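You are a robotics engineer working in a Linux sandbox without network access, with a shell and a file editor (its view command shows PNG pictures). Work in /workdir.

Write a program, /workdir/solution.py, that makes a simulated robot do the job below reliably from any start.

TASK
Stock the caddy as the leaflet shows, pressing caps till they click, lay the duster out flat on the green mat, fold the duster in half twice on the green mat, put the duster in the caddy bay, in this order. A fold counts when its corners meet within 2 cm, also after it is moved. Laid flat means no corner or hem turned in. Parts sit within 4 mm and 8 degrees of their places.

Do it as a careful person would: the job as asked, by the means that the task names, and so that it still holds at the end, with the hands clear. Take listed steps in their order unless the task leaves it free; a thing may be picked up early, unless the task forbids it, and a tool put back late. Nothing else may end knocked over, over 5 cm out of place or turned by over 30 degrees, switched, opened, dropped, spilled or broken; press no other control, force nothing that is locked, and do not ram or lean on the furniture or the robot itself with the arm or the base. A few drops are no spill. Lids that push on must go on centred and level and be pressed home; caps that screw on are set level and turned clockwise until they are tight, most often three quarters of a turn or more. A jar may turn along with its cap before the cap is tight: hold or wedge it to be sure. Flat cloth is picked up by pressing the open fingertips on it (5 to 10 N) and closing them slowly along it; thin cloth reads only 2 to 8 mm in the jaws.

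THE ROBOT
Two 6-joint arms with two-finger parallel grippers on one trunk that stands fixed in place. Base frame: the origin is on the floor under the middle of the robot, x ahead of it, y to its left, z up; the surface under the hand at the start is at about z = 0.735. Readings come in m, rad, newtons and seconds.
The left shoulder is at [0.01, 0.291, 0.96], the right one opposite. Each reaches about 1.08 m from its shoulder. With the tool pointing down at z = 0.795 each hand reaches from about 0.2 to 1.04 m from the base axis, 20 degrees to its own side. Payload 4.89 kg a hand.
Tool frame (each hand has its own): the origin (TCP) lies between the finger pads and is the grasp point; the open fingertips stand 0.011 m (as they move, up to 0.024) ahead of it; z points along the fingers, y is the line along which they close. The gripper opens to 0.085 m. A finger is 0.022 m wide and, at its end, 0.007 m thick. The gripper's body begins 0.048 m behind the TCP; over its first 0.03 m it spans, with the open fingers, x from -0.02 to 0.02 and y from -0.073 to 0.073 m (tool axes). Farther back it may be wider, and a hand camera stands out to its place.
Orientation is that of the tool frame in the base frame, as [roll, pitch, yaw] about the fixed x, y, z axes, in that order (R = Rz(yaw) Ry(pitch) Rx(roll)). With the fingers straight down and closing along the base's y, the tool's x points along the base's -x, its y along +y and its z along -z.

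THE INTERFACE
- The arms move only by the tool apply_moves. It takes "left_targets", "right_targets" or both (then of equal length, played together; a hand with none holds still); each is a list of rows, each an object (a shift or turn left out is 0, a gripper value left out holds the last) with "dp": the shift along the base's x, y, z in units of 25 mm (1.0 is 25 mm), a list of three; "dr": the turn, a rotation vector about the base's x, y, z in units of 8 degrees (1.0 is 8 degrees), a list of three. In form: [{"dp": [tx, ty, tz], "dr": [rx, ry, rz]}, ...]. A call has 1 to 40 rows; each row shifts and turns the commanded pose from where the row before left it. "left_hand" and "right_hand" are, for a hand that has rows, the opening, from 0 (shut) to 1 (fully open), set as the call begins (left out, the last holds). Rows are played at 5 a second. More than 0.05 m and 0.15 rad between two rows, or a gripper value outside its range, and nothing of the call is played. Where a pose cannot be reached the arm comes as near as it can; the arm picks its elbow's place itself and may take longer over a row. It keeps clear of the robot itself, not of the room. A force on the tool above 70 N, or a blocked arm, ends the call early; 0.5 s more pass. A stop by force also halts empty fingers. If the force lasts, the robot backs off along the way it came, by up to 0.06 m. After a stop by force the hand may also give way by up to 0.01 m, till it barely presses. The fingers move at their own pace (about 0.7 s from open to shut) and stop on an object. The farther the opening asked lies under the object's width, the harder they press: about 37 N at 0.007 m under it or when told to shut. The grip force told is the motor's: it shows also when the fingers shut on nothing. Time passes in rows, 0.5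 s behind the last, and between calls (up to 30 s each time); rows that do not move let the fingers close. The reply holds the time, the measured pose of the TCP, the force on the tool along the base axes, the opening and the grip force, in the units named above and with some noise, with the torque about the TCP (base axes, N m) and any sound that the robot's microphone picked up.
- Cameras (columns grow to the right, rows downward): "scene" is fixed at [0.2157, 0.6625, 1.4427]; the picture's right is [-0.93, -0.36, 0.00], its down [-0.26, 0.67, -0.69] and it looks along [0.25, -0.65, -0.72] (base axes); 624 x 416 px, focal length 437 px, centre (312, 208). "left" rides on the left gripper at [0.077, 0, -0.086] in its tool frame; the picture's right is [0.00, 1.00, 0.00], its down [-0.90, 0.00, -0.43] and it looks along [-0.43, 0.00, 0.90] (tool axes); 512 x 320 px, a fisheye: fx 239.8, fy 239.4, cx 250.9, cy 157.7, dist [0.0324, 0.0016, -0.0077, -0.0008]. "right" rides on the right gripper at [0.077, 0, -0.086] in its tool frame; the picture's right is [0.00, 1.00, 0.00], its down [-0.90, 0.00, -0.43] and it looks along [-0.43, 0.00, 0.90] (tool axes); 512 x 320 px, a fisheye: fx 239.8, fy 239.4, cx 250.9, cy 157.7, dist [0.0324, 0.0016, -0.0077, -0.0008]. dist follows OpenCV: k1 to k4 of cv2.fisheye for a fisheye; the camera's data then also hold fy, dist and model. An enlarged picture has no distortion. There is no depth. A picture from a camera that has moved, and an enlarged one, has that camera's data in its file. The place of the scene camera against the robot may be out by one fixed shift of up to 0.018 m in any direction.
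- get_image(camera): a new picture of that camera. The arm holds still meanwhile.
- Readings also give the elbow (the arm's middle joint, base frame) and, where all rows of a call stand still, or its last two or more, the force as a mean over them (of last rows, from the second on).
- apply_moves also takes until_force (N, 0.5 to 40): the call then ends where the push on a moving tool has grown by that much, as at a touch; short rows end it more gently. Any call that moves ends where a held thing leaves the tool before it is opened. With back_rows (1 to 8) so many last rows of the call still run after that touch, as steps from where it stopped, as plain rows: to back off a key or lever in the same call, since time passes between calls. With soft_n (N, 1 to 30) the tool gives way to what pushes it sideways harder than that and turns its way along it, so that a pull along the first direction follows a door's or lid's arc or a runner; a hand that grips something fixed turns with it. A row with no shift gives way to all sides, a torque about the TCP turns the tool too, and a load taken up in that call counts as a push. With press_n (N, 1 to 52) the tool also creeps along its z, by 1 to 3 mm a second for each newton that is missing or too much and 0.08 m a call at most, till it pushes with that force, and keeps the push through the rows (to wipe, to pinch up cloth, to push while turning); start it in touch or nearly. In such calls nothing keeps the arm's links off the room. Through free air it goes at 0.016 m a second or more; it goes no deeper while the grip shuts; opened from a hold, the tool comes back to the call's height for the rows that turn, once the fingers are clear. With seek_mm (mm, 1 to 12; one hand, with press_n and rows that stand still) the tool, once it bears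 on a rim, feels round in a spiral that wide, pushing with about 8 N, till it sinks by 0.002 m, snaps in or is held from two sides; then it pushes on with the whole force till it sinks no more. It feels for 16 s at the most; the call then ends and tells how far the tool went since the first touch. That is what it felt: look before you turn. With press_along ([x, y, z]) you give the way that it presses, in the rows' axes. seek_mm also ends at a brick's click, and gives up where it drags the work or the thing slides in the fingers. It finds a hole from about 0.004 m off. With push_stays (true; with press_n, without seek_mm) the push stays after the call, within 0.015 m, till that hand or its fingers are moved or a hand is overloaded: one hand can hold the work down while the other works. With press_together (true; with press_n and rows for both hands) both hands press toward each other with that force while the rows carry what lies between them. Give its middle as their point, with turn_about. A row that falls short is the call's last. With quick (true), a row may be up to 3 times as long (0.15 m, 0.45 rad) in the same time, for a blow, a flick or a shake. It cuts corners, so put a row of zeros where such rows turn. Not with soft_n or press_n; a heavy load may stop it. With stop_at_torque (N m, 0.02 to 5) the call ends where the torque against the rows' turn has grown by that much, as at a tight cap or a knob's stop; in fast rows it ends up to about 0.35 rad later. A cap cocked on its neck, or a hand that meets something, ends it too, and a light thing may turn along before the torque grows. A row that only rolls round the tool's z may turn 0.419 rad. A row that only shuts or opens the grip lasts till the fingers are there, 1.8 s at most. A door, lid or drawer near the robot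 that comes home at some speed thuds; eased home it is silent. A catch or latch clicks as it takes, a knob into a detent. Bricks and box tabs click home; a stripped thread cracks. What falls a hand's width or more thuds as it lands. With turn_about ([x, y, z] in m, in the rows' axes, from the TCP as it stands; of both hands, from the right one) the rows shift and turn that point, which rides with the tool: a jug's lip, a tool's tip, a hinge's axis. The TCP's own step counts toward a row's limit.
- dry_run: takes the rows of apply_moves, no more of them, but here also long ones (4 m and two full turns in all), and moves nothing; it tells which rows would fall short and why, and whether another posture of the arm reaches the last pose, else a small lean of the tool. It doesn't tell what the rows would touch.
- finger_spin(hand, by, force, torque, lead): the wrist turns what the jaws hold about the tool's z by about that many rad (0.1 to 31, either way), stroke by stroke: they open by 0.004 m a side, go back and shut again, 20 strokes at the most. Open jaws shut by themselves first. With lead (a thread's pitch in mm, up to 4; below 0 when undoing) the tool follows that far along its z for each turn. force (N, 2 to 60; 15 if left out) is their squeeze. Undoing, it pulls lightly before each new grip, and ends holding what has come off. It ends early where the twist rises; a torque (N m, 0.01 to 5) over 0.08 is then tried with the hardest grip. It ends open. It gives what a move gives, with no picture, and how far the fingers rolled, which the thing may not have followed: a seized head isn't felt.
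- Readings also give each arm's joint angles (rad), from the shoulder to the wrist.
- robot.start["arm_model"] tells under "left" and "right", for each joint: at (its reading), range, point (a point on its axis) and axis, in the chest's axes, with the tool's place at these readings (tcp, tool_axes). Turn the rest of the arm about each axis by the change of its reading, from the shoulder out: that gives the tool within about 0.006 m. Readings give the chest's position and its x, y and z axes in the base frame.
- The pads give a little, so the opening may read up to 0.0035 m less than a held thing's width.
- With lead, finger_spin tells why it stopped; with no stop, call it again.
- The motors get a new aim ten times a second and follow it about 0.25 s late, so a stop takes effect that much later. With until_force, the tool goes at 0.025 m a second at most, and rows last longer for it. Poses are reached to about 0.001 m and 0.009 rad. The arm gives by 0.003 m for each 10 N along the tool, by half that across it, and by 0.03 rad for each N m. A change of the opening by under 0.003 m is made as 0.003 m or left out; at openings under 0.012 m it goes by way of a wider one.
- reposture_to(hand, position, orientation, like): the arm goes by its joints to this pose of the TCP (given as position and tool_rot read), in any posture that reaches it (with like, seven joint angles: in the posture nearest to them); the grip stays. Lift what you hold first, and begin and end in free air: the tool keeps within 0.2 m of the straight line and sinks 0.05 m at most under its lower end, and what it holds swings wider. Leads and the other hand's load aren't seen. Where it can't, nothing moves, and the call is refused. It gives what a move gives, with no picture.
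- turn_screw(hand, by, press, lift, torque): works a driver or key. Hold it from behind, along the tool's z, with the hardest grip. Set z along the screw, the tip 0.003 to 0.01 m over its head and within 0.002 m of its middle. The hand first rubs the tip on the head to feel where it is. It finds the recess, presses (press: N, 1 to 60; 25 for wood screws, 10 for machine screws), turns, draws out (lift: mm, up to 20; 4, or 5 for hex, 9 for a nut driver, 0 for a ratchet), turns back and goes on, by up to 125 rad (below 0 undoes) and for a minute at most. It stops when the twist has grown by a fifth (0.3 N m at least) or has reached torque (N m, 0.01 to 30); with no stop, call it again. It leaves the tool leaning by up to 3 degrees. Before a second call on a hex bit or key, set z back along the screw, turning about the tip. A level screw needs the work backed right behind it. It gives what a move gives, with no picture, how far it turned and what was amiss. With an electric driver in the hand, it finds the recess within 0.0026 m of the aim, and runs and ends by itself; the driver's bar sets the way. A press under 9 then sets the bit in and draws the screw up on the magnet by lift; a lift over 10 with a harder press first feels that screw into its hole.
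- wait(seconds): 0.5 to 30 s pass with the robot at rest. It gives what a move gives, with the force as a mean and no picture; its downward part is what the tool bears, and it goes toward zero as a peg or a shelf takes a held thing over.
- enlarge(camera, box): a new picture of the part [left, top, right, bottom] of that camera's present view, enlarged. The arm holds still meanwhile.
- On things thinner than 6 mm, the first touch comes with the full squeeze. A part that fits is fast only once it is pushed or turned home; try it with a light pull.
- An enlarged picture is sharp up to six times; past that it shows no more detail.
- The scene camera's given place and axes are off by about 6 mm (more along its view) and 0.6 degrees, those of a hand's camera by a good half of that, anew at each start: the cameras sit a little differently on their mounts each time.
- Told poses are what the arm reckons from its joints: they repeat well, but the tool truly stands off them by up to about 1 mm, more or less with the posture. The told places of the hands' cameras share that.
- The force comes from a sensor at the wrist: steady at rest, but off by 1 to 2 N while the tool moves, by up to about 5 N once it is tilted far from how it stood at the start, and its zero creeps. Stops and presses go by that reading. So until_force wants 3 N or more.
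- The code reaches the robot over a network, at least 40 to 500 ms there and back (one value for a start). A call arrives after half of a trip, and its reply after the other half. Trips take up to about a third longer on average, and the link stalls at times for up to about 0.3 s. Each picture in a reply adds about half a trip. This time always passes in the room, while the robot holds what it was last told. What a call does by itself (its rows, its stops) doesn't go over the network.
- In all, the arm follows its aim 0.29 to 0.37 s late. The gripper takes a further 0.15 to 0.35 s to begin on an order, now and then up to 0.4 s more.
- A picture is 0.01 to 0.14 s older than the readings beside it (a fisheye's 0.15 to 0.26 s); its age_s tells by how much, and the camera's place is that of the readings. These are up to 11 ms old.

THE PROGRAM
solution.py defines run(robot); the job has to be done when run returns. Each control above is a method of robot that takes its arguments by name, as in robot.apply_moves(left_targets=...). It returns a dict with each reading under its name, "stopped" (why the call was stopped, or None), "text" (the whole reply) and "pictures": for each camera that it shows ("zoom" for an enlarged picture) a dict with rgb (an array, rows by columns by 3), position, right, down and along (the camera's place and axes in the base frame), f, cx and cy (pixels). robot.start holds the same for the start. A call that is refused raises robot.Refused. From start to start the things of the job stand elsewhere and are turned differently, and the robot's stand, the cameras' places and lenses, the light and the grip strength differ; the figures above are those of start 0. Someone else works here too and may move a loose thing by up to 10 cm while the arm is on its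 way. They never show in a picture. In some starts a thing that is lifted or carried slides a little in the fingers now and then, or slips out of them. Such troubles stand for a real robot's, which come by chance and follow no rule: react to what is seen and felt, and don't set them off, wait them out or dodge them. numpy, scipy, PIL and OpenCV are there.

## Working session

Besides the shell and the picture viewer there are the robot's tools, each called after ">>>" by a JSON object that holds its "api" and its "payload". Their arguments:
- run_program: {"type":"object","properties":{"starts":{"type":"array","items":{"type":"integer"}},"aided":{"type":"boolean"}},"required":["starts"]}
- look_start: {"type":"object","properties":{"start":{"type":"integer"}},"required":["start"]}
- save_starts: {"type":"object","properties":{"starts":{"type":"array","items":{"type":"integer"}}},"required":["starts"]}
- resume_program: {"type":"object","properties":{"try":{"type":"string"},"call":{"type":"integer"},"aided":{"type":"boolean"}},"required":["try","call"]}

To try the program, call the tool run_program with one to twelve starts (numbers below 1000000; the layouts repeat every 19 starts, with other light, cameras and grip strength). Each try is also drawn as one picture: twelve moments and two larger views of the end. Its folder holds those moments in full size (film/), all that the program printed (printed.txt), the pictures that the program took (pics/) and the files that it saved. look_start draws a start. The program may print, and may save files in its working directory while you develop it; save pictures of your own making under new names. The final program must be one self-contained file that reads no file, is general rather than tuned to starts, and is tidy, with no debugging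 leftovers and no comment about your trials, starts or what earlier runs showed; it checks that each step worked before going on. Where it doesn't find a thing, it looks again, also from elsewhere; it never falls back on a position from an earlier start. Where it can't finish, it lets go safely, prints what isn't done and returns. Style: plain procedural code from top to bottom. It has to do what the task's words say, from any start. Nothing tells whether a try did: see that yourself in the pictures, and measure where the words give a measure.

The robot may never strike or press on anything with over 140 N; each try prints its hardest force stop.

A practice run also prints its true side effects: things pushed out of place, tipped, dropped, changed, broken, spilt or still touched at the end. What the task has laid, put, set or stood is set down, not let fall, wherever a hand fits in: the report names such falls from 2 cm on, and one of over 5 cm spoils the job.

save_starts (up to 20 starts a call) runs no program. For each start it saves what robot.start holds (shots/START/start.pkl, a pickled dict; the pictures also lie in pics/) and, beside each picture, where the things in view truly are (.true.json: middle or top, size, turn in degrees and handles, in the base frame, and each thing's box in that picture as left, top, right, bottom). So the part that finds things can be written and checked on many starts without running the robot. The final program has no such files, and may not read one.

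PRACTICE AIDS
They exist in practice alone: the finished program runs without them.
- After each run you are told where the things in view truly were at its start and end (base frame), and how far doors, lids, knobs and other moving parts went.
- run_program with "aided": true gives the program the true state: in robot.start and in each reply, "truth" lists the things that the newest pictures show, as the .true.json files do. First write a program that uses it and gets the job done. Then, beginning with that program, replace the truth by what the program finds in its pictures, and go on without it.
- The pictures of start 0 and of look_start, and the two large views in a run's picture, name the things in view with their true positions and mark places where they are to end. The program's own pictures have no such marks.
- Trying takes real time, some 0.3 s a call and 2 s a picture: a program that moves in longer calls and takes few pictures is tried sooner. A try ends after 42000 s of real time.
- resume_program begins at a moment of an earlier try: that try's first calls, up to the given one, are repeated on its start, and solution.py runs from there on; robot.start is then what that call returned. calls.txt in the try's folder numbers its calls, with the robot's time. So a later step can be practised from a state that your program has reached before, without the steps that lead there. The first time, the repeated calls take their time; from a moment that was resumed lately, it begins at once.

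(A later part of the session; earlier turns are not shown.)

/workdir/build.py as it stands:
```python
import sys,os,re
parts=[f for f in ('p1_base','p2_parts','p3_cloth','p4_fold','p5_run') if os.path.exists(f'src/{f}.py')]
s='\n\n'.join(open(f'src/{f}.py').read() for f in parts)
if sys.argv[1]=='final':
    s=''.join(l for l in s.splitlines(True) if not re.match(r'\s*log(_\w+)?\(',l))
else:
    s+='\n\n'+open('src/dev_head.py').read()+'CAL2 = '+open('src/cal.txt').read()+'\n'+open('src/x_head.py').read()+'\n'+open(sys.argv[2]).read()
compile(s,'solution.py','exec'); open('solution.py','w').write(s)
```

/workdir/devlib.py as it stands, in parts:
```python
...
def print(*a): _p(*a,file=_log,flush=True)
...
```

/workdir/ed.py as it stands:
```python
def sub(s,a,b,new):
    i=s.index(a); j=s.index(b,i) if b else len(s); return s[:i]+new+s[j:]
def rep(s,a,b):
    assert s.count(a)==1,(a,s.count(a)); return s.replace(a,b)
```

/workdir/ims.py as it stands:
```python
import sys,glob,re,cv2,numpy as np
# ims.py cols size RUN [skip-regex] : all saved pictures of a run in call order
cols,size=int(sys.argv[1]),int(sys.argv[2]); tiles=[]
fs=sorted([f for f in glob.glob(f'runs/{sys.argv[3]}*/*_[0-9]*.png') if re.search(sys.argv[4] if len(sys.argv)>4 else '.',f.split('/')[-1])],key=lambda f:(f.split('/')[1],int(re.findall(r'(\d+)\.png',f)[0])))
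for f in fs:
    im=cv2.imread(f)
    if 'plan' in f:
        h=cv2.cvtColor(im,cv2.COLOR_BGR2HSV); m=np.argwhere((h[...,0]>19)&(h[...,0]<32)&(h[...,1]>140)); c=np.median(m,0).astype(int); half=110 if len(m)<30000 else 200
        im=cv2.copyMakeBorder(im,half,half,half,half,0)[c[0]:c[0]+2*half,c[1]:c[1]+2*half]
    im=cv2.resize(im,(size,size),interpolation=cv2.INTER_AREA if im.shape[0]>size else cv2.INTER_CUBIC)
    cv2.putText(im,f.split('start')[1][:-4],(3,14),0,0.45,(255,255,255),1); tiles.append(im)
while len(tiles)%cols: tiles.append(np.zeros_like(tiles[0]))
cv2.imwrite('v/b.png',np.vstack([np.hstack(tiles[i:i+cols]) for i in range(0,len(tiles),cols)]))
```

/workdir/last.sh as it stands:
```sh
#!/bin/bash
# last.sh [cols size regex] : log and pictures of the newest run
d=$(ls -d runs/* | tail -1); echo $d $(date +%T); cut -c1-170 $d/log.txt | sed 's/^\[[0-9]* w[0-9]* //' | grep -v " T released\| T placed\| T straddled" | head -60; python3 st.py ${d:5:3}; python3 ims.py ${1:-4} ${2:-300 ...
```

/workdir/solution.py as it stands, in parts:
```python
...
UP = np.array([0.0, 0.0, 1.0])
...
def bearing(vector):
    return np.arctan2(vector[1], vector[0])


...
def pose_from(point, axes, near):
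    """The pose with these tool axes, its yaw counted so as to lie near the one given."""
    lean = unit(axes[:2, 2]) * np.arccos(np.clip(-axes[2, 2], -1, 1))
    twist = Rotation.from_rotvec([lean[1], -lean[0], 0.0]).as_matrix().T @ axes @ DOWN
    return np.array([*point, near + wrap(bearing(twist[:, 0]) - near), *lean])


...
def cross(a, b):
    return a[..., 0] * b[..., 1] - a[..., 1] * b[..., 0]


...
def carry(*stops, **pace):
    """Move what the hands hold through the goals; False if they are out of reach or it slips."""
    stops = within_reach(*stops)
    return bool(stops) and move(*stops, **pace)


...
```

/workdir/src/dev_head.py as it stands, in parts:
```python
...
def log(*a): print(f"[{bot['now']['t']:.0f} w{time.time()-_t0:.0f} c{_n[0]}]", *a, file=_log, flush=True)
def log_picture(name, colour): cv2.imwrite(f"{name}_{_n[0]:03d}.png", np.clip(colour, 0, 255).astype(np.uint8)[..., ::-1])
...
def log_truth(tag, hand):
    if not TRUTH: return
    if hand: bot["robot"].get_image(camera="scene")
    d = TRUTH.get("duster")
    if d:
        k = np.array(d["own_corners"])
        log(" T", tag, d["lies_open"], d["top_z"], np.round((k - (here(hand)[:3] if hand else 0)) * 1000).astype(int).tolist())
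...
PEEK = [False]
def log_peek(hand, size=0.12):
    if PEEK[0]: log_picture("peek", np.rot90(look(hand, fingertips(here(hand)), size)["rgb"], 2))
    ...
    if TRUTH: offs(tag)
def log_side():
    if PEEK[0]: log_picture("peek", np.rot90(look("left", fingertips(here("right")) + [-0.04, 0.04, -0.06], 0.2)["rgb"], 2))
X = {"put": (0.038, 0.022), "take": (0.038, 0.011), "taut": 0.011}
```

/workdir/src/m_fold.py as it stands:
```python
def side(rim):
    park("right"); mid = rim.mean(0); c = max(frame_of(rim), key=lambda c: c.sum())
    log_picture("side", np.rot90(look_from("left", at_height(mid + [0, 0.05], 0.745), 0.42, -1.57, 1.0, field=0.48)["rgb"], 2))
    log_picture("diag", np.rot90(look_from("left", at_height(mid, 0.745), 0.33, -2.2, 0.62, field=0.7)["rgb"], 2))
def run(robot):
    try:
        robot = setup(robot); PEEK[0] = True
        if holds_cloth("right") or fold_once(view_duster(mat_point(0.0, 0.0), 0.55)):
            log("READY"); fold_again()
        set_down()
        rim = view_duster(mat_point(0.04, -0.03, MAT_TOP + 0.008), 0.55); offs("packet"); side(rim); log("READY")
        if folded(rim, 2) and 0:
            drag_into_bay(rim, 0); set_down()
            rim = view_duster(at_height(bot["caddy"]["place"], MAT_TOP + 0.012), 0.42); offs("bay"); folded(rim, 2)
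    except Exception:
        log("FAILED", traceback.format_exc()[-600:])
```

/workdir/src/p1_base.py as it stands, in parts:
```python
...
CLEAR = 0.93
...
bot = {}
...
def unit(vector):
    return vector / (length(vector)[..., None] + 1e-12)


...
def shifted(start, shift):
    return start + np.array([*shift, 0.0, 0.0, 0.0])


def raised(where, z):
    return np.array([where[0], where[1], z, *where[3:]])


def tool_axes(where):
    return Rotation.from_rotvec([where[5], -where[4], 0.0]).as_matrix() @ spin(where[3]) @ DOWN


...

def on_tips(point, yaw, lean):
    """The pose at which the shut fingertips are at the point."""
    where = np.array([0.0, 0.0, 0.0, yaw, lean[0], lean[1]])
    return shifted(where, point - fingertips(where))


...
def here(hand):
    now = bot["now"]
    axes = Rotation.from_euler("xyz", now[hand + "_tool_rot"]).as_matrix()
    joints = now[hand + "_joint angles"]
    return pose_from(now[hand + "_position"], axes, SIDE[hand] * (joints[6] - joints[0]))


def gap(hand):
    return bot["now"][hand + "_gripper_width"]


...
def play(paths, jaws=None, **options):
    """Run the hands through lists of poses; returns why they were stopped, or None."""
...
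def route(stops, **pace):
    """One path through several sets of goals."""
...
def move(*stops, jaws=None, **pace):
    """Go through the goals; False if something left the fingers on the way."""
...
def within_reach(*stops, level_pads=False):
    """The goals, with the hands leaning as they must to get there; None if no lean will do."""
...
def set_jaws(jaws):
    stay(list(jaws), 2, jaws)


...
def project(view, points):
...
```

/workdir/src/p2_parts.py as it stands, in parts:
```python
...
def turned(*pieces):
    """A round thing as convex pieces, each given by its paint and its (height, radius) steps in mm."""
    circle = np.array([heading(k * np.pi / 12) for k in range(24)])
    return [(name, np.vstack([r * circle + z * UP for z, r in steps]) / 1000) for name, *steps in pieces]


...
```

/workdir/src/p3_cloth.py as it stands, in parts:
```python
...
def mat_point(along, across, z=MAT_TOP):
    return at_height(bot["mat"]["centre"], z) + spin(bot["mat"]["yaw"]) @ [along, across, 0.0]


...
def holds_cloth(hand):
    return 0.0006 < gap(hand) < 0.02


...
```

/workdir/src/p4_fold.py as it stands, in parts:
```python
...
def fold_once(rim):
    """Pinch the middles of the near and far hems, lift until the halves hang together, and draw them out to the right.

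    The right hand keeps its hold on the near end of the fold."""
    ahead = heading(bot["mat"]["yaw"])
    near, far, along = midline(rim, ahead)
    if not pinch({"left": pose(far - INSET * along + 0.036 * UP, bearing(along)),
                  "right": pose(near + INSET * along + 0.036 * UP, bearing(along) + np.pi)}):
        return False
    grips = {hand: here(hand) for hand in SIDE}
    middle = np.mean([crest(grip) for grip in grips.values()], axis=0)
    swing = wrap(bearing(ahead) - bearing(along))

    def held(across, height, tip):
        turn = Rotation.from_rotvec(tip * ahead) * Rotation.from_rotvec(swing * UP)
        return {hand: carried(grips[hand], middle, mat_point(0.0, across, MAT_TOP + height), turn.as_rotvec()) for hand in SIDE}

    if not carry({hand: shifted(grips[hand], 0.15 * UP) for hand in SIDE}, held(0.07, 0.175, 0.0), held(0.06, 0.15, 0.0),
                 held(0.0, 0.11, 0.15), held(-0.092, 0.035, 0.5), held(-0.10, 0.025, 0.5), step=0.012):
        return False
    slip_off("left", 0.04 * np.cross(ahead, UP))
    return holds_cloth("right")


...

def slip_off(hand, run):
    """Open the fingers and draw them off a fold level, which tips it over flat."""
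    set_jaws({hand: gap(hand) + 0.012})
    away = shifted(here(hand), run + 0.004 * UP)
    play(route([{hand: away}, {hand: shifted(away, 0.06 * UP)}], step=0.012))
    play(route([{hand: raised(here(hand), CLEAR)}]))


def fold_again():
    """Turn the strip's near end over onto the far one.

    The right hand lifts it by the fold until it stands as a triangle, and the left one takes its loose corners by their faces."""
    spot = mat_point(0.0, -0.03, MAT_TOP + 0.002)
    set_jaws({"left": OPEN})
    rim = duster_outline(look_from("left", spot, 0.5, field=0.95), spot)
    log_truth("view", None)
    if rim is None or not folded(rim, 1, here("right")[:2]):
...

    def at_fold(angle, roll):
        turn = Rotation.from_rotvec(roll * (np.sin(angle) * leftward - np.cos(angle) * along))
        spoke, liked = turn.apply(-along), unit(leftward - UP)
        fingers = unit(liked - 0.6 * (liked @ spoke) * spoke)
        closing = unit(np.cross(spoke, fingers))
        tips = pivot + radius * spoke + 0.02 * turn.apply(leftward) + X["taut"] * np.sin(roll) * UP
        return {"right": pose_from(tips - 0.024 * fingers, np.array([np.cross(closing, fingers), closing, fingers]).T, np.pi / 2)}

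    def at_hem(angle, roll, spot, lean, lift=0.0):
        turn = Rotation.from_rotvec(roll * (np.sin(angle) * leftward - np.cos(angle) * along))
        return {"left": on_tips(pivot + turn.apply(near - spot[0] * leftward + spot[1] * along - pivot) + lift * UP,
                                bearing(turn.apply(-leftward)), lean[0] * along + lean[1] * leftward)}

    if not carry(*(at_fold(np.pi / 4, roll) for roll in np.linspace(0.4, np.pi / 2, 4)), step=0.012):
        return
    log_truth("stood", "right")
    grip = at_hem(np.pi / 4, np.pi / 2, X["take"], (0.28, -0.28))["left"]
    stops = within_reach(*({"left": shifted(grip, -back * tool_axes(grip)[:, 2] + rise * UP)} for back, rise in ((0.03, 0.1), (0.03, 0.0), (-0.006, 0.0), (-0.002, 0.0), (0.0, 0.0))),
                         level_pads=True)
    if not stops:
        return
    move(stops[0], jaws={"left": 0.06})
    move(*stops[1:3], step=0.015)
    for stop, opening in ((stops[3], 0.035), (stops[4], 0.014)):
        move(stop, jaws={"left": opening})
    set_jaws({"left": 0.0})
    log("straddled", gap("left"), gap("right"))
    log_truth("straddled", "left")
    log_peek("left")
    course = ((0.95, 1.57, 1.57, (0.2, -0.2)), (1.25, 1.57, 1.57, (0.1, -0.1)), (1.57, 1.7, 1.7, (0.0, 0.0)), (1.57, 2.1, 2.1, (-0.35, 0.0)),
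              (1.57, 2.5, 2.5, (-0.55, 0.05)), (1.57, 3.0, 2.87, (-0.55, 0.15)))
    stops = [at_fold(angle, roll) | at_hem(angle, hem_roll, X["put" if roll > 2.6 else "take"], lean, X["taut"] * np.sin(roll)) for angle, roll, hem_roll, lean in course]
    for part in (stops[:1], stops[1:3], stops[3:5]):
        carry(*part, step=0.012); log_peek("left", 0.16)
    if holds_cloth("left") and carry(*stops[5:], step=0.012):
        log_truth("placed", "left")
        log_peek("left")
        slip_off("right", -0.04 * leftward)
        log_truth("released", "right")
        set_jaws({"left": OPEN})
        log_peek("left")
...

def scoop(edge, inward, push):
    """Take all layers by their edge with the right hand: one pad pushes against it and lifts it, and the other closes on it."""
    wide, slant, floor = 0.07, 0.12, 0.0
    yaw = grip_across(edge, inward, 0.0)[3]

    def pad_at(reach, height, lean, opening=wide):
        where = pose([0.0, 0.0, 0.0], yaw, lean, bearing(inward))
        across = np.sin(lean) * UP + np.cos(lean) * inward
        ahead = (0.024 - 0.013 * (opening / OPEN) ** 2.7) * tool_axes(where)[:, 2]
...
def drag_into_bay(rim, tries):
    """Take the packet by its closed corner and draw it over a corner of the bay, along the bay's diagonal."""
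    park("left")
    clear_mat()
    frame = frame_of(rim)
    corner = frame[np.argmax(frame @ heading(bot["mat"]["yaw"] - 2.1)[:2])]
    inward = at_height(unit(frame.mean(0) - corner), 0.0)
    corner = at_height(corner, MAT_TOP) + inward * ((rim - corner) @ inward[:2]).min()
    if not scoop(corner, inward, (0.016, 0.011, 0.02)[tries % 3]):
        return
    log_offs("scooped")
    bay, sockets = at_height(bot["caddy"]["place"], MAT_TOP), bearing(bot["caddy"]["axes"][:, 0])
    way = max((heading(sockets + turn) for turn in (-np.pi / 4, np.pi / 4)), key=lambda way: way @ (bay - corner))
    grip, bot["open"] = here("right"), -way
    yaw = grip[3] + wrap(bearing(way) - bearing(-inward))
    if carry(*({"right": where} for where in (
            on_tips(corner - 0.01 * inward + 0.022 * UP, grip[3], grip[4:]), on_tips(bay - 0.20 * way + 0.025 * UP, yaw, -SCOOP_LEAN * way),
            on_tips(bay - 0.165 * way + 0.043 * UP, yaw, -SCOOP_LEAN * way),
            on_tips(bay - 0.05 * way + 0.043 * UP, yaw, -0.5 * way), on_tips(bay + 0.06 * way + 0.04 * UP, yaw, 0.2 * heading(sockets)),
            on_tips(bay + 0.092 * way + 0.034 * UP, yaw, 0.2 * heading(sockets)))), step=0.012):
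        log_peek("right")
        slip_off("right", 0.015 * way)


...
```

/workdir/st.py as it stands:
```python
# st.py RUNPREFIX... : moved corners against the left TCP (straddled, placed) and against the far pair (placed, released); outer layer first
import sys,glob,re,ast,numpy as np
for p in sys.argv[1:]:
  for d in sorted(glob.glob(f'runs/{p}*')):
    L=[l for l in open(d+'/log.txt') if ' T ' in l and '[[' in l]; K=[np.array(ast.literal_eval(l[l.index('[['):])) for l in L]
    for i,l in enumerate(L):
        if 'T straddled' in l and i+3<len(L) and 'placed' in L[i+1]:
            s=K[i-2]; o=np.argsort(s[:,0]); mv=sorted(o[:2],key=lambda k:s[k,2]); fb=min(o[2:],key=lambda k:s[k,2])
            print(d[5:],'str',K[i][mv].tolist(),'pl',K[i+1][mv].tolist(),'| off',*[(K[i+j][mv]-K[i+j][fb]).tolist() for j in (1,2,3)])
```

View /workdir/v/b.png

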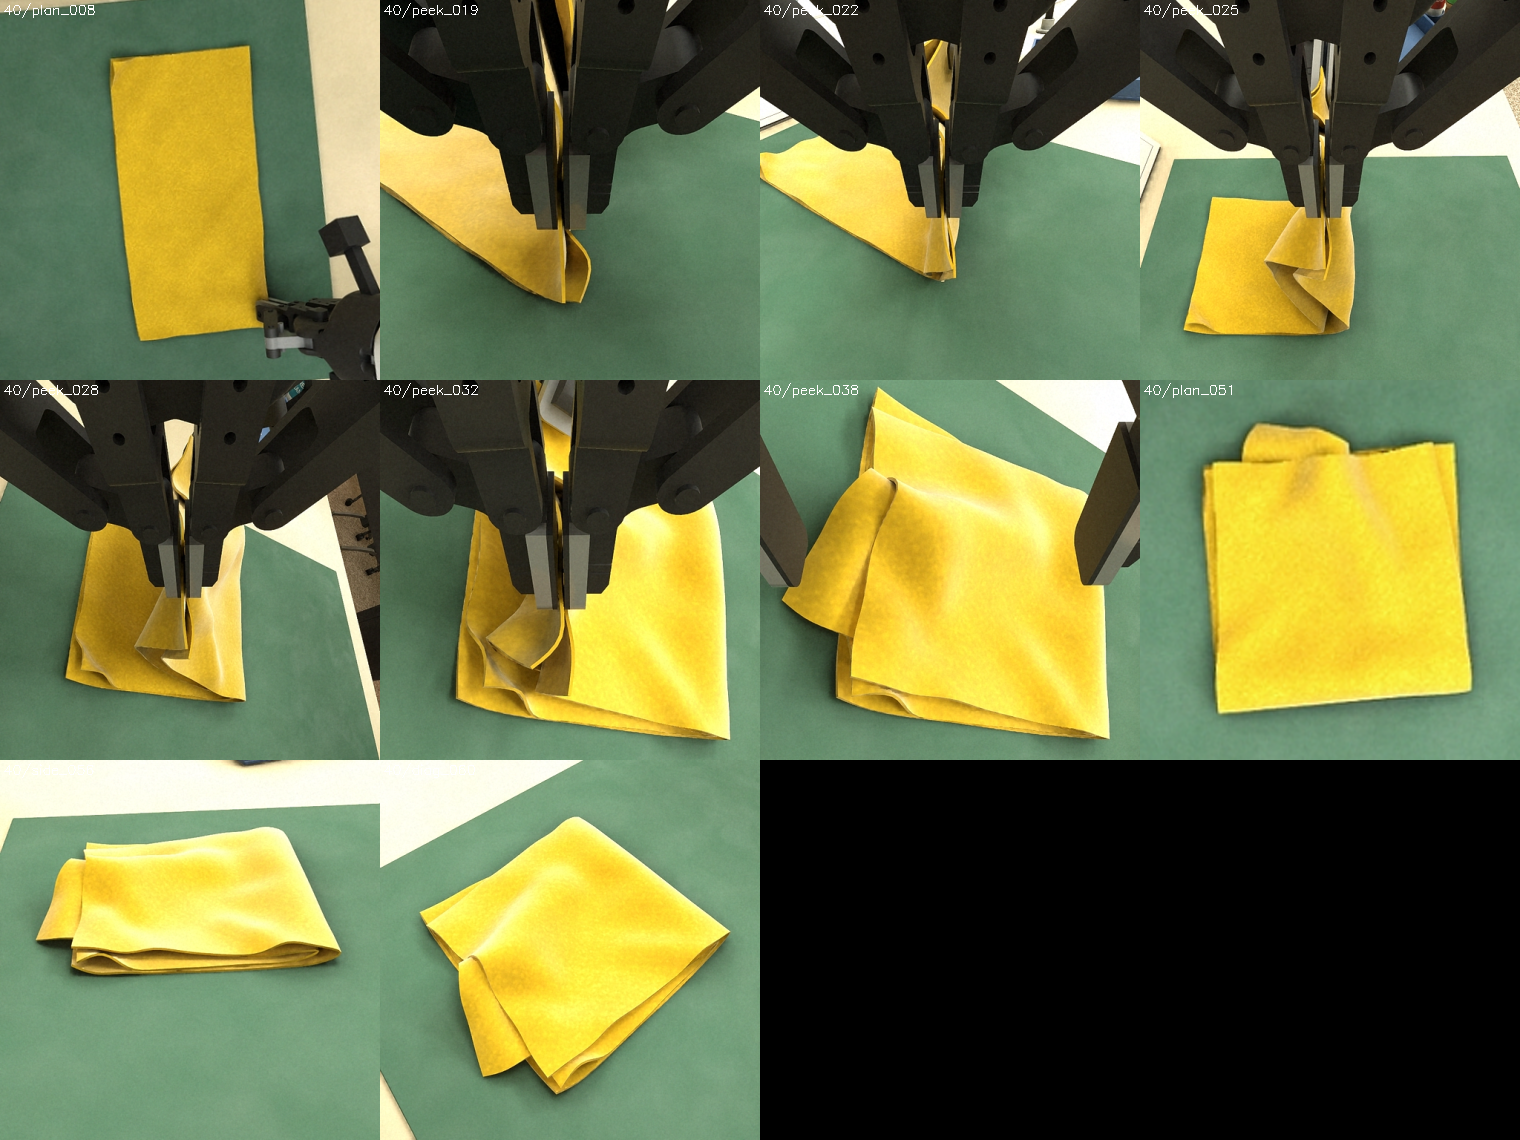

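```bash
cd /workdir && cat ed.py && python3 - <<'E'
from ed import *
s=open('src/p4_fold.py').read()
s=sub(s,"    def at_hem(angle, roll, spot, lean","    if not carry(*(at_fold(np.pi / 4",'''    def at_hem(angle, roll, hand_roll, spot, skew, lift=0.0):
        axis = np.sin(angle) * leftward - np.cos(angle) * along
        tips = pivot + Rotation.from_rotvec(roll * axis).apply(near - spot[0] * leftward + spot[1] * along - pivot) + lift * UP
        fingers, closing = Rotation.from_rotvec(hand_roll * axis).apply([np.cos(skew) * along + np.sin(skew) * leftward, UP])
        return {"left": pose_from(tips - 0.024 * fingers, np.array([np.cross(closing, fingers), closing, fingers]).T, -1.0)}

''')
s=rep(s,'at_hem(np.pi / 4, np.pi / 2, X["take"], (0.28, -0.28))','at_hem(np.pi / 4, np.pi / 2, np.pi / 2, X["take"], 0.385)')
s=sub(s,"    course = ((0.95","    for part in (stops[:1]",'''    course = ((0.95, 1.57, 1.57, 1.57), (1.25, 1.57, 1.57, 1.6), (1.57, 1.7, 1.7, 1.8), (1.57, 2.1, 2.1, 2.15), (1.57, 2.5, 2.5, 2.25), (1.57, 3.0, 2.87, 2.25))
    stops = [at_fold(angle, roll) | at_hem(angle, hem_roll, hand_roll, X["put" if roll > 2.6 else "take"], X["skew"], X["taut"] * np.sin(roll)) for angle, roll, hem_roll, hand_roll in course]
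''')
open('src/p4_fold.py','w').write(s)
s=open('src/dev_head.py').read()
s=s[:s.index('X = {')]+'X = {"put": (0.038, 0.024), "take": (0.038, 0.011), "taut": 0.011, "skew": 0.45}\n'
open('src/dev_head.py','w').write(s)
E
python3 build.py dev src/m_fold.py && python3 - <<'E'
import solution as S, numpy as np
from scipy.spatial.transform import Rotation
along=np.array([1.,0,0]); leftward=np.array([0,1.,0]); UP=S.UP
for angle,hr,skew in ((.785,1.57,.385),(1.25,1.6,.45),(1.57,1.8,.45),(1.57,2.25,.45)):
    axis=np.sin(angle)*leftward-np.cos(angle)*along
    f,c=Rotation.from_rotvec(hr*axis).apply([np.cos(skew)*along+np.sin(skew)*leftward,UP])
    print(S.pose_from(np.zeros(3),np.array([np.cross(c,f),c,f]).T,-1.0).round(2), S.bearing(Rotation.from_rotvec(hr*axis).apply(-leftward)))
E
```

```text
def sub(s,a,b,new):
    i=s.index(a); j=s.index(b,i) if b else len(s); return s[:i]+new+s[j:]
def rep(s,a,b):
    assert s.count(a)==1,(a,s.count(a)); return s.replace(a,b)
[ 0.    0.    0.   -0.79  0.28 -0.28] -0.7857969609309254
[ 0.    0.    0.   -1.25 -0.07  0.11] -1.2402980793592948
[ 0.    0.    0.   -1.62 -0.21  0.45] -1.5698190728478694
[ 0.    0.    0.   -1.73 -0.63  0.48] -1.569499768448365
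```

>>> {"api": "resume_program", "payload": {"try": "072_start40", "call": 579, "aided": true}}

```text
start 40: the program ran to its end; ended at 973 s after 60 calls; force stops 0; side effects: none; picture: runs/077_start40/film.png
truly, at the start (base frame, m): cleaning caddy middle [0.475, -0.072, 0.749], turned 140.0 degrees; cleaner bottle middle [0.577, -0.262, 0.779], turned 0.0 degrees; swab tube middle [0.833, -0.131, 0.77], turned 77.0 degrees; dusting brush middle [0.528, -0.29, 0.775], turned 178.0 degrees; air blower middle [0.412, -0.404, 0.787], turned 27.0 degrees; bottle cap middle [0.669, -0.326, 0.747], turned -144.0 degrees; tube cap middle [0.627, -0.388, 0.745], turned 21.0 degrees; brush cap middle [0.844, -0.256, 0.749], turned -104.0 degrees; duster middle [0.736, -0.087, 0.755], its own corners [[0.677, -0.132, 0.736], [0.651, -0.062, 0.756], [0.822, -0.056, 0.736], [0.803, -0.14, 0.743]], 23% lying open; green mat top [0.515, 0.222, 0.737], turned -85.0 degrees; caddy bay top [0.49, -0.053, 0.742], turned 140.0 degrees; short antenna middle [0.704, -0.443, 0.784], turned 95.0 degrees; radio housing middle [0.641, -0.519, 0.795], turned -85.0 degrees; leaflet middle [0.847, 0.241, 0.868], turned -86.0 degrees; antenna holder middle [0.704, -0.443, 0.747], turned -85.0 degrees; channel knob middle [0.537, -0.479, 0.745], turned 95.0 degrees
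truly, at the end (base frame, m): cleaning caddy middle [0.48, -0.225, 0.748], turned 116.0 degrees; cleaner bottle middle [0.421, -0.334, 0.785], turned 58.0 degrees; swab tube middle [0.401, -0.291, 0.776], turned -124.0 degrees; dusting brush middle [0.381, -0.252, 0.781], turned 113.0 degrees; air blower middle [0.359, -0.207, 0.793], turned -19.0 degrees; bottle cap middle [0.421, -0.334, 0.826], turned -125.0 degrees; tube cap middle [0.401, -0.291, 0.807], turned -64.0 degrees; brush cap middle [0.381, -0.252, 0.807], turned 130.0 degrees; duster middle [0.606, 0.172, 0.743], its own corners [[0.688, 0.222, 0.738], [0.675, 0.237, 0.746], [0.662, 0.246, 0.741], [0.66, 0.247, 0.742]], 26% lying open; green mat top [0.515, 0.222, 0.737], turned -85.0 degrees; caddy bay top [0.502, -0.214, 0.741], turned 116.0 degrees; leaflet middle [0.847, 0.241, 0.868], turned -86.0 degrees; radio housing middle [0.641, -0.519, 0.795], turned -85.0 degrees; channel knob middle [0.537, -0.479, 0.745], turned 95.0 degrees; volume knob middle [0.515, -0.561, 0.743], turned 95.0 degrees; short antenna middle [0.704, -0.443, 0.784], turned 95.0 degrees
truly, parts that move: spares carton back wall turns from 90 (shut) to 0 (open) degrees: 178 at the start, 178 to 178 on the way, 178 at the end; spares carton back top flap turns from 90 (shut) to 0 (open) degrees: 0 at the start, 0 to 0 on the way, 0 at the end; spares carton right bottom flap turns from 90 (shut) to 0 (open) degrees: -0 at the start, -0 to -0 on the way, -0 at the end; spares carton back bottom flap turns from 90 (shut) to 0 (open) degrees: 0 at the start, 0 to 0 on the way, 0 at the end
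```

```bash
cd /workdir && ./last.sh 4 320 'peek|side|diag|plan_0[3-9]'
```

```text
runs/077_start40 16:38:10
c3] READY
c8]  T view 0.51 0.757 [[367, 215, 742], [370, 218, 738], [662, 246, 743], [656, 242, 754]]
c8] folded? 1 share 0.49 [-5.  2. -1.  2.] [6. 1. 5.] -2 4
c8] radius 0.1271 0.0008
c11]  T stood 0.41 0.846 [[-81, 81, -93], [-82, 77, -102], [211, 108, -99], [205, 104, -88]]
c17] straddled 0.002 0.0023
c51]  T view 0.26 0.769 [[688, 222, 738], [675, 237, 746], [662, 246, 741], [660, 247, 742]]
c52]  OFF packet 38 [[17, -16, 0], [4, -1, 8], [-9, 8, 3], [-11, 9, 4]] 0.769
c60] READY
c60] folded? 2 share 0.24 [-18.  -0.   1.  16.] [ 2.  3.  1. 21.] -9 13
077_start40 str [[-17, 4, -45], [-18, 10, -38]] pl [[-39, 42, -10], [-8, 40, -11]] | off [[-46, -5, 38], [-15, -7, 37]] [[-41, -1, 34], [-15, -7, 37]] [[13, -9, 5], [26, -24, -3]]
```

View /workdir/v/b.png

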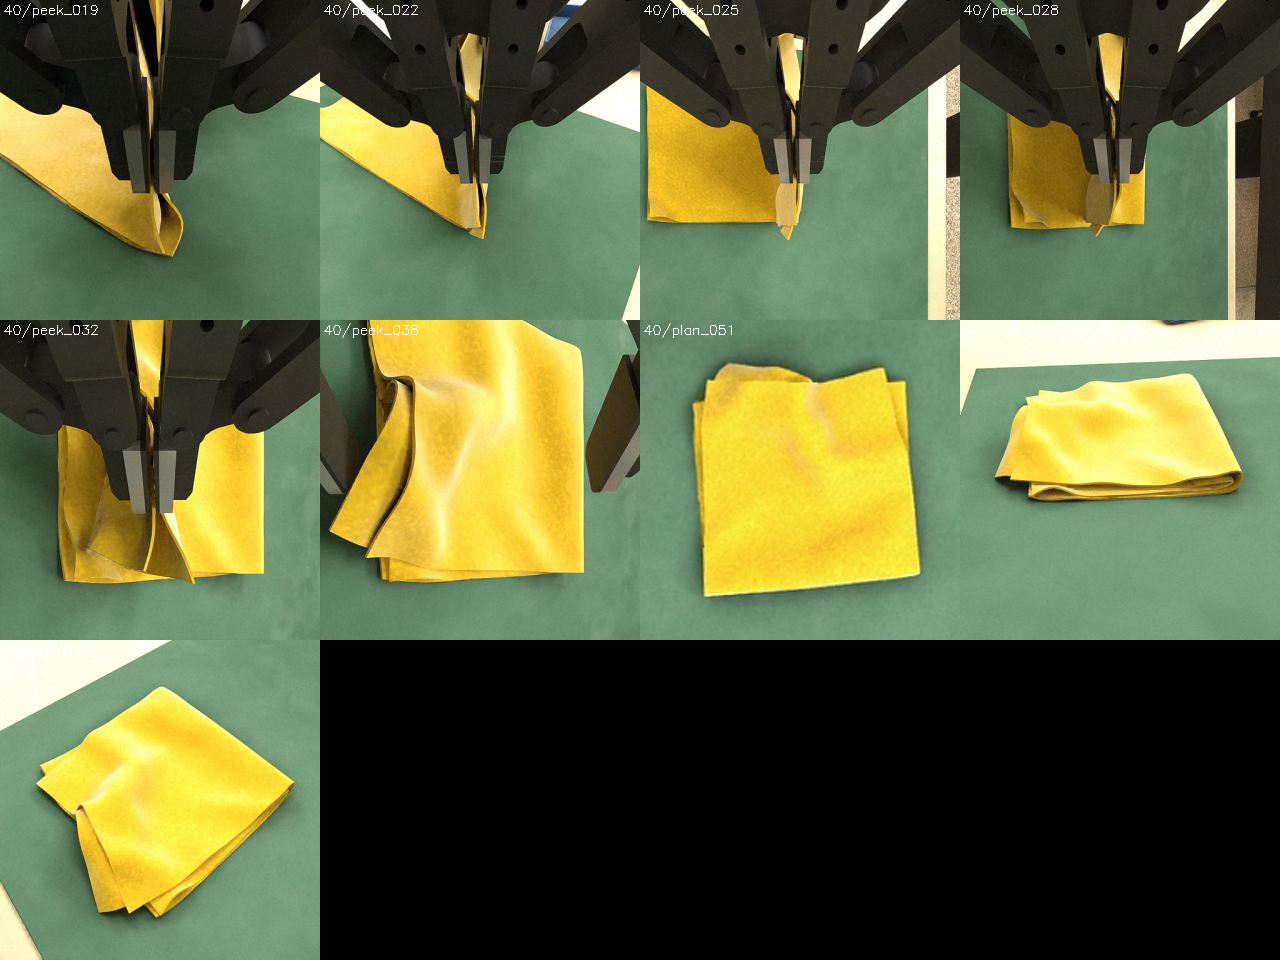

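```bash
cd /workdir && python3 - <<'E'
from ed import *
s=open('src/p4_fold.py').read()
s=sub(s,"def slip_off(hand, run)","def fold_again",'''def slip_off(runs):
    """Open the fingers and draw them off the cloth level, which tips what they held over flat."""
    set_jaws({hand: gap(hand) + 0.012 for hand in runs})
    log_side()
    away = {hand: shifted(here(hand), run + 0.004 * UP) for hand, run in runs.items()}
    play(route([away, {hand: shifted(away[hand], 0.06 * UP) for hand in runs}], step=0.012))
    play(route([{hand: raised(shifted(here(hand), run), CLEAR) for hand, run in runs.items()}]))


''')
s=rep(s,'slip_off("left", 0.04 * np.cross(ahead, UP))','slip_off({"left": 0.04 * np.cross(ahead, UP)})')
s=rep(s,'slip_off("right", 0.015 * way)','slip_off({"right": 0.015 * way})')
s=sub(s,"    def at_fold(angle, roll)","def scoop(",'''    def turned(angle, roll):
        return Rotation.from_rotvec(roll * (np.sin(angle) * leftward - np.cos(angle) * along))

    def at_fold(angle, roll, place=None):
        spoke, liked = turned(angle, roll).apply(-along), unit(leftward - UP)
        fingers = unit(liked - 0.6 * (liked @ spoke) * spoke)
        edge = place[0] * along + place[1] * UP if place else radius * spoke + X["taut"] * np.sin(roll) * UP
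        return {"right": gripping(pivot + edge + 0.02 * turned(angle, roll).apply(leftward), fingers, unit(np.cross(spoke, fingers)), np.pi / 2)}

    def at_hem(angle, roll, place=None, lift=0.0):
        tips = turned(angle, roll).apply(near - pivot - X["take"][0] * leftward + X["take"][1] * along) + lift * UP
        if place:
            tips = place[0] * along + place[1] * UP + ((near - pivot) @ leftward - X["put"]) * leftward
        return {"left": gripping(pivot + tips, *turned(angle, roll).apply([unit(along + 0.41 * leftward), UP]), -1.0)}

    if not carry(*(at_fold(np.pi / 4, roll) for roll in np.linspace(0.4, np.pi / 2, 4)), step=0.012):
        return
    log_truth("stood", "right")
    grip = at_hem(np.pi / 4, np.pi / 2)["left"]
    stops = within_reach(*({"left": shifted(grip, -back * tool_axes(grip)[:, 2] + rise * UP)} for back, rise in ((0.03, 0.1), (0.03, 0.0), (-0.006, 0.0), (-0.002, 0.0), (0.0, 0.0))),
                         level_pads=True)
    if not stops:
        return
    move(stops[0], jaws={"left": 0.06})
    move(*stops[1:3], step=0.015)
    for stop, opening in ((stops[3], 0.035), (stops[4], 0.014)):
        move(stop, jaws={"left": opening})
    set_jaws({"left": 0.0})
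    log("straddled", gap("left"), gap("right"))
    log_truth("straddled", "left")
    log_side()
    stops = [at_fold(angle, np.pi / 2) | at_hem(angle, np.pi / 2, lift=X["taut"]) for angle in (0.95, 1.25)]
    stops += [at_fold(np.pi / 2, *fold) | at_hem(np.pi / 2, *hem) for fold, hem in X["course"](radius)]
    for part in (stops[:3], stops[3:4], stops[4:5]):
        carry(*part, step=0.012); log_side()
    if holds_cloth("left") and carry(*stops[5:], step=0.012):
        log_truth("placed", "left")
        log_peek("left", 0.18)
        log_truth("released", "right")
        slip_off({"left": 0.02 * leftward + 0.012 * along, "right": -0.035 * leftward})
        log_truth("released", "left")


''')
open('src/p4_fold.py','w').write(s)
s=open('src/p1_base.py').read()
s=rep(s,'''def on_tips(point''','''def gripping(point, fingers, closing, near):
    """The pose with the shut fingertips at the point, the fingers pointing and closing those ways, and a yaw near the one given."""
    return pose_from(point - 0.024 * fingers, np.array([np.cross(closing, fingers), closing, fingers]).T, near)


def on_tips(point''')
open('src/p1_base.py','w').write(s)
s=open('src/dev_head.py').read()
s=s[:s.index('def log_side():')]+'''def log_side():
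    if not PEEK[0]: return
    p = bot.setdefault("scene", None) or bot["robot"].get_image(camera="scene")["pictures"]["scene"]; bot["scene"] = p
    u, v = project(dict(p, origin=p["position"], axes=np.array([p["right"], p["down"], p["along"]]).T), mat_point(0.03, -0.03, 0.79))
    log_picture("scene", bot["robot"].enlarge(camera="scene", box=[float(u - 65), float(v - 65), float(u + 65), float(v + 65)])["pictures"]["zoom"]["rgb"])
X = {"put": 0.034, "take": (0.038, 0.011), "taut": 0.011, "course": lambda r: (
    ((1.65, (0.004, r + 0.008)), (1.7, (0.005, 0.147))),
    ((2.0, (0.045, r - 0.022)), (2.05, (0.05, 0.115))),
    ((2.4, (r - 0.042, 0.061)), (2.25, (0.093, 0.069))),
    ((2.8, (r - 0.014, 0.026)), (2.25, (0.123, 0.031))),
    ((3.0, (r - 0.005, 0.016)), (2.25, (0.131, 0.017))))}
'''
open('src/dev_head.py','w').write(s)
E
python3 build.py dev src/m_fold.py
```

```text
(no output)
```

>>> {"api": "resume_program", "payload": {"try": "072_start40", "call": 579, "aided": true}}

```text
start 40: the program ran to its end; ended at 967 s after 59 calls; force stops 0; side effects: none; picture: runs/078_start40/film.png
truly, at the start (base frame, m): cleaning caddy middle [0.475, -0.072, 0.749], turned 140.0 degrees; cleaner bottle middle [0.577, -0.262, 0.779], turned 0.0 degrees; swab tube middle [0.833, -0.131, 0.77], turned 77.0 degrees; dusting brush middle [0.528, -0.29, 0.775], turned 178.0 degrees; air blower middle [0.412, -0.404, 0.787], turned 27.0 degrees; bottle cap middle [0.669, -0.326, 0.747], turned -144.0 degrees; tube cap middle [0.627, -0.388, 0.745], turned 21.0 degrees; brush cap middle [0.844, -0.256, 0.749], turned -104.0 degrees; duster middle [0.736, -0.087, 0.755], its own corners [[0.677, -0.132, 0.736], [0.651, -0.062, 0.756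], [0.822, -0.056, 0.736], [0.803, -0.14, 0.743]], 23% lying open; green mat top [0.515, 0.222, 0.737], turned -85.0 degrees; caddy bay top [0.49, -0.053, 0.742], turned 140.0 degrees; short antenna middle [0.704, -0.443, 0.784], turned 95.0 degrees; radio housing middle [0.641, -0.519, 0.795], turned -85.0 degrees; leaflet middle [0.847, 0.241, 0.868], turned -86.0 degrees; antenna holder middle [0.704, -0.443, 0.747], turned -85.0 degrees; channel knob middle [0.537, -0.479, 0.745], turned 95.0 degrees
truly, at the end (base frame, m): cleaning caddy middle [0.48, -0.225, 0.748], turned 116.0 degrees; cleaner bottle middle [0.421, -0.334, 0.785], turned 58.0 degrees; swab tube middle [0.401, -0.291, 0.776], turned -124.0 degrees; dusting brush middle [0.381, -0.252, 0.781], turned 113.0 degrees; air blower middle [0.359, -0.207, 0.793], turned -19.0 degrees; bottle cap middle [0.421, -0.334, 0.826], turned -125.0 degrees; tube cap middle [0.401, -0.291, 0.807], turned -64.0 degrees; brush cap middle [0.381, -0.252, 0.807], turned 130.0 degrees; duster middle [0.596, 0.173, 0.742], its own corners [[0.659, 0.246, 0.752], [0.643, 0.253, 0.753], [0.662, 0.246, 0.743], [0.66, 0.244, 0.748]], 27% lying open; green mat top [0.515, 0.222, 0.737], turned -85.0 degrees; caddy bay top [0.502, -0.214, 0.741], turned 116.0 degrees; leaflet middle [0.847, 0.241, 0.868], turned -86.0 degrees; radio housing middle [0.641, -0.519, 0.795], turned -85.0 degrees; channel knob middle [0.537, -0.479, 0.745], turned 95.0 degrees; volume knob middle [0.515, -0.561, 0.743], turned 95.0 degrees; short antenna middle [0.704, -0.443, 0.784], turned 95.0 degrees
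```

```bash
cd /workdir && ./last.sh 5 300 'scene|peek|side|diag|plan_0[3-9]'
```

```text
runs/078_start40 16:50:30
c3] READY
c8]  T view 0.51 0.757 [[367, 215, 742], [370, 218, 738], [662, 246, 743], [656, 242, 754]]
c8] folded? 1 share 0.49 [-5.  2. -1.  2.] [5. 0. 6.] -2 4
c8] radius 0.1274 0.0005
c11]  T stood 0.41 0.846 [[-81, 81, -93], [-82, 77, -102], [211, 108, -99], [205, 104, -88]]
c17] straddled 0.002 0.0023
c50]  T view 0.27 0.753 [[659, 246, 752], [643, 253, 753], [662, 246, 743], [660, 244, 748]]
c51]  OFF packet 23 [[3, -2, 9], [-12, 7, 10], [6, -2, 0], [4, -4, 5]] 0.753
c59] READY
c59] folded? 2 share 0.25 [-4. -3. -0.  5.] [1. 1. 2. 7.] -2 5
078_start40 str [[-17, 3, -45], [-18, 9, -38]] pl [[-22, 48, -21], [-9, 40, -13]] | off [[-20, 7, 10], [-7, -1, 18]] [[-20, 7, 10], [-7, -1, 18]] [[-19, 7, 10], [-3, 0, 9]]
```

View /workdir/v/b.png

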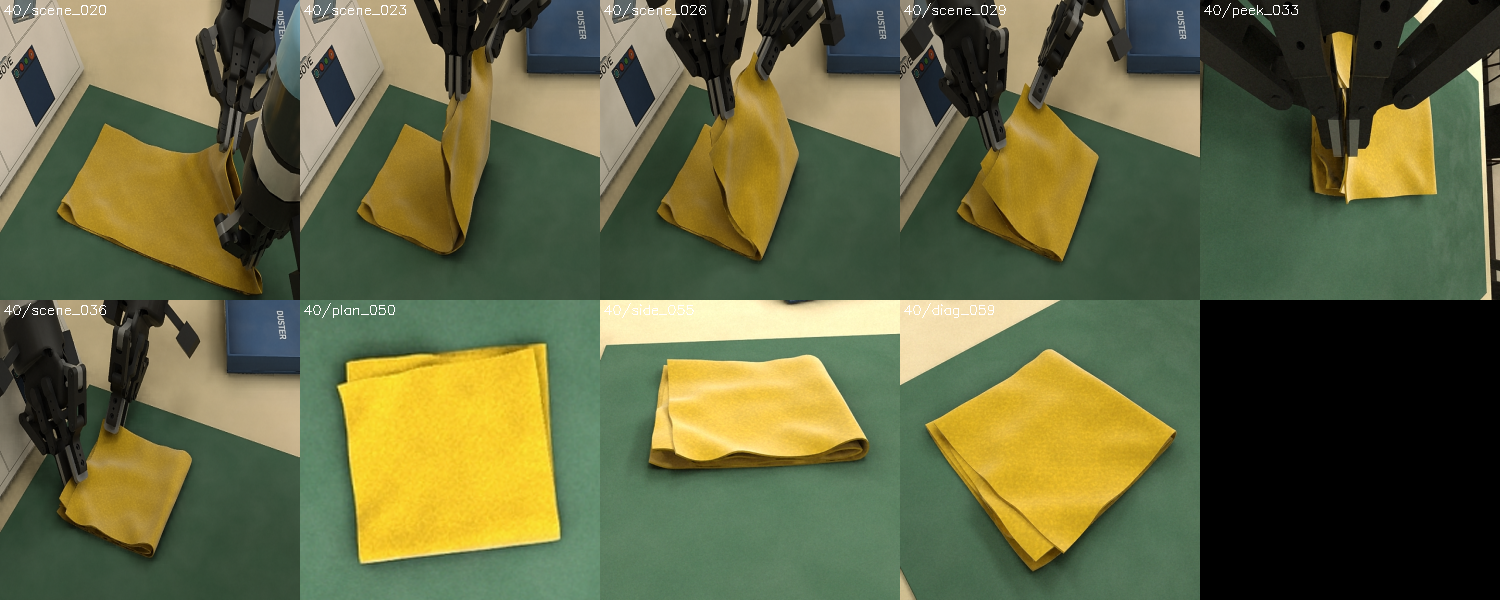

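```bash
cd /workdir && python3 - <<'E'
from ed import *
s=open('src/p4_fold.py').read()
s=rep(s,'def at_fold(angle, roll, place=None):','def at_fold(angle, roll, place=None, lift=0.0):')
s=rep(s,'radius * spoke + X["taut"] * np.sin(roll) * UP','radius * spoke + lift * UP')
s=rep(s,'at_fold(np.pi / 4, roll) for roll','at_fold(np.pi / 4, roll, lift=X["taut"] * np.sin(roll)) for roll')
s=rep(s,'at_fold(angle, np.pi / 2) | at_hem(angle, np.pi / 2, lift=X["taut"]) for angle in (0.95, 1.25)','at_fold(angle, np.pi / 2, lift=lift) | at_hem(angle, np.pi / 2, lift=0.008) for angle, lift in ((0.95, 0.016), (1.25, 0.011))')
s=rep(s,'''    move(*stops[1:3], step=0.015)
''','''    move(*stops[1:3], step=0.015)
    log_peek("left")
''')
s=rep(s,'''"left")
    log_side()
''','''"left")
    log_peek("left")
''')
s=rep(s,'(stops[:3], stops[3:4], stops[4:5])','(stops[:4],)')
s=rep(s,'stops[5:]','stops[4:]')
open('src/p4_fold.py','w').write(s)
s=open('src/dev_head.py').read()
s=s[:s.index('X = {')]+'''X = {"put": 0.036, "take": (0.036, 0.015), "taut": 0.021, "course": lambda r: (
    ((1.65, (0.004, r + 0.008)), (1.7, (0.005, 0.143))),
    ((2.0, (0.045, r - 0.022)), (2.05, (0.05, 0.113))),
    ((2.4, (r - 0.042, 0.061)), (2.25, (0.093, 0.067))),
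    ((2.8, (r - 0.014, 0.026)), (2.25, (0.123, 0.031))),
    ((3.0, (r - 0.005, 0.016)), (2.25, (0.132, 0.017))))}
'''
open('src/dev_head.py','w').write(s)
E
python3 build.py dev src/m_fold.py
```

```text
(no output)
```

>>> {"api": "resume_program", "payload": {"try": "072_start40", "call": 579, "aided": true}}

```text
start 40: the program ran to its end; ended at 965 s after 54 calls; force stops 0; side effects: none; picture: runs/079_start40/film.png
truly, at the start (base frame, m): cleaning caddy middle [0.475, -0.072, 0.749], turned 140.0 degrees; cleaner bottle middle [0.577, -0.262, 0.779], turned 0.0 degrees; swab tube middle [0.833, -0.131, 0.77], turned 77.0 degrees; dusting brush middle [0.528, -0.29, 0.775], turned 178.0 degrees; air blower middle [0.412, -0.404, 0.787], turned 27.0 degrees; bottle cap middle [0.669, -0.326, 0.747], turned -144.0 degrees; tube cap middle [0.627, -0.388, 0.745], turned 21.0 degrees; brush cap middle [0.844, -0.256, 0.749], turned -104.0 degrees; duster middle [0.736, -0.087, 0.755], its own corners [[0.677, -0.132, 0.736], [0.651, -0.062, 0.756], [0.822, -0.056, 0.736], [0.803, -0.14, 0.743]], 23% lying open; green mat top [0.515, 0.222, 0.737], turned -85.0 degrees; caddy bay top [0.49, -0.053, 0.742], turned 140.0 degrees; short antenna middle [0.704, -0.443, 0.784], turned 95.0 degrees; radio housing middle [0.641, -0.519, 0.795], turned -85.0 degrees; leaflet middle [0.847, 0.241, 0.868], turned -86.0 degrees; antenna holder middle [0.704, -0.443, 0.747], turned -85.0 degrees; channel knob middle [0.537, -0.479, 0.745], turned 95.0 degrees
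truly, at the end (base frame, m): cleaning caddy middle [0.48, -0.225, 0.748], turned 116.0 degrees; cleaner bottle middle [0.421, -0.334, 0.785], turned 58.0 degrees; swab tube middle [0.401, -0.291, 0.776], turned -124.0 degrees; dusting brush middle [0.381, -0.252, 0.781], turned 113.0 degrees; air blower middle [0.359, -0.207, 0.793], turned -19.0 degrees; bottle cap middle [0.421, -0.334, 0.826], turned -125.0 degrees; tube cap middle [0.401, -0.291, 0.807], turned -64.0 degrees; brush cap middle [0.381, -0.252, 0.807], turned 130.0 degrees; duster middle [0.601, 0.171, 0.743], its own corners [[0.678, 0.232, 0.748], [0.664, 0.242, 0.751], [0.662, 0.246, 0.743], [0.659, 0.247, 0.743]], 27% lying open; green mat top [0.515, 0.222, 0.737], turned -85.0 degrees; caddy bay top [0.502, -0.214, 0.741], turned 116.0 degrees; leaflet middle [0.847, 0.241, 0.868], turned -86.0 degrees; radio housing middle [0.641, -0.519, 0.795], turned -85.0 degrees; channel knob middle [0.537, -0.479, 0.745], turned 95.0 degrees; volume knob middle [0.515, -0.561, 0.743], turned 95.0 degrees; short antenna middle [0.704, -0.443, 0.784], turned 95.0 degrees
```

```bash
cd /workdir && ./last.sh 4 300 'scene|peek|side|diag|plan_0[3-9]'
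```

```text
runs/079_start40 16:58:24
c3] READY
c8]  T view 0.51 0.757 [[367, 215, 742], [370, 218, 738], [662, 246, 743], [656, 242, 754]]
c8] folded? 1 share 0.49 [-5.  2. -0.  2.] [5. 1. 5.] -2 4
c8] radius 0.127 0.0008
c11]  T stood 0.41 0.855 [[-75, 88, -96], [-82, 77, -107], [211, 108, -108], [205, 104, -97]]
c18] straddled 0.0023 0.0023
c45]  T view 0.27 0.758 [[678, 232, 748], [664, 242, 751], [662, 246, 743], [659, 247, 743]]
c46]  OFF packet 25 [[12, -10, 5], [-2, 0, 8], [-4, 4, 0], [-7, 6, 0]] 0.758
c54] READY
c54] folded? 2 share 0.25 [-12.  -0.   0.  13.] [ 1.  2.  1. 18.] -6 14
079_start40 str [[-15, 12, -35], [-15, 16, -26]] pl [[-10, 39, -8], [-4, 33, -5]] | off [[-7, -4, 22], [-1, -10, 25]] [[-7, -4, 22], [-1, -10, 26]] [[2, -5, 8], [16, -14, 5]]
```

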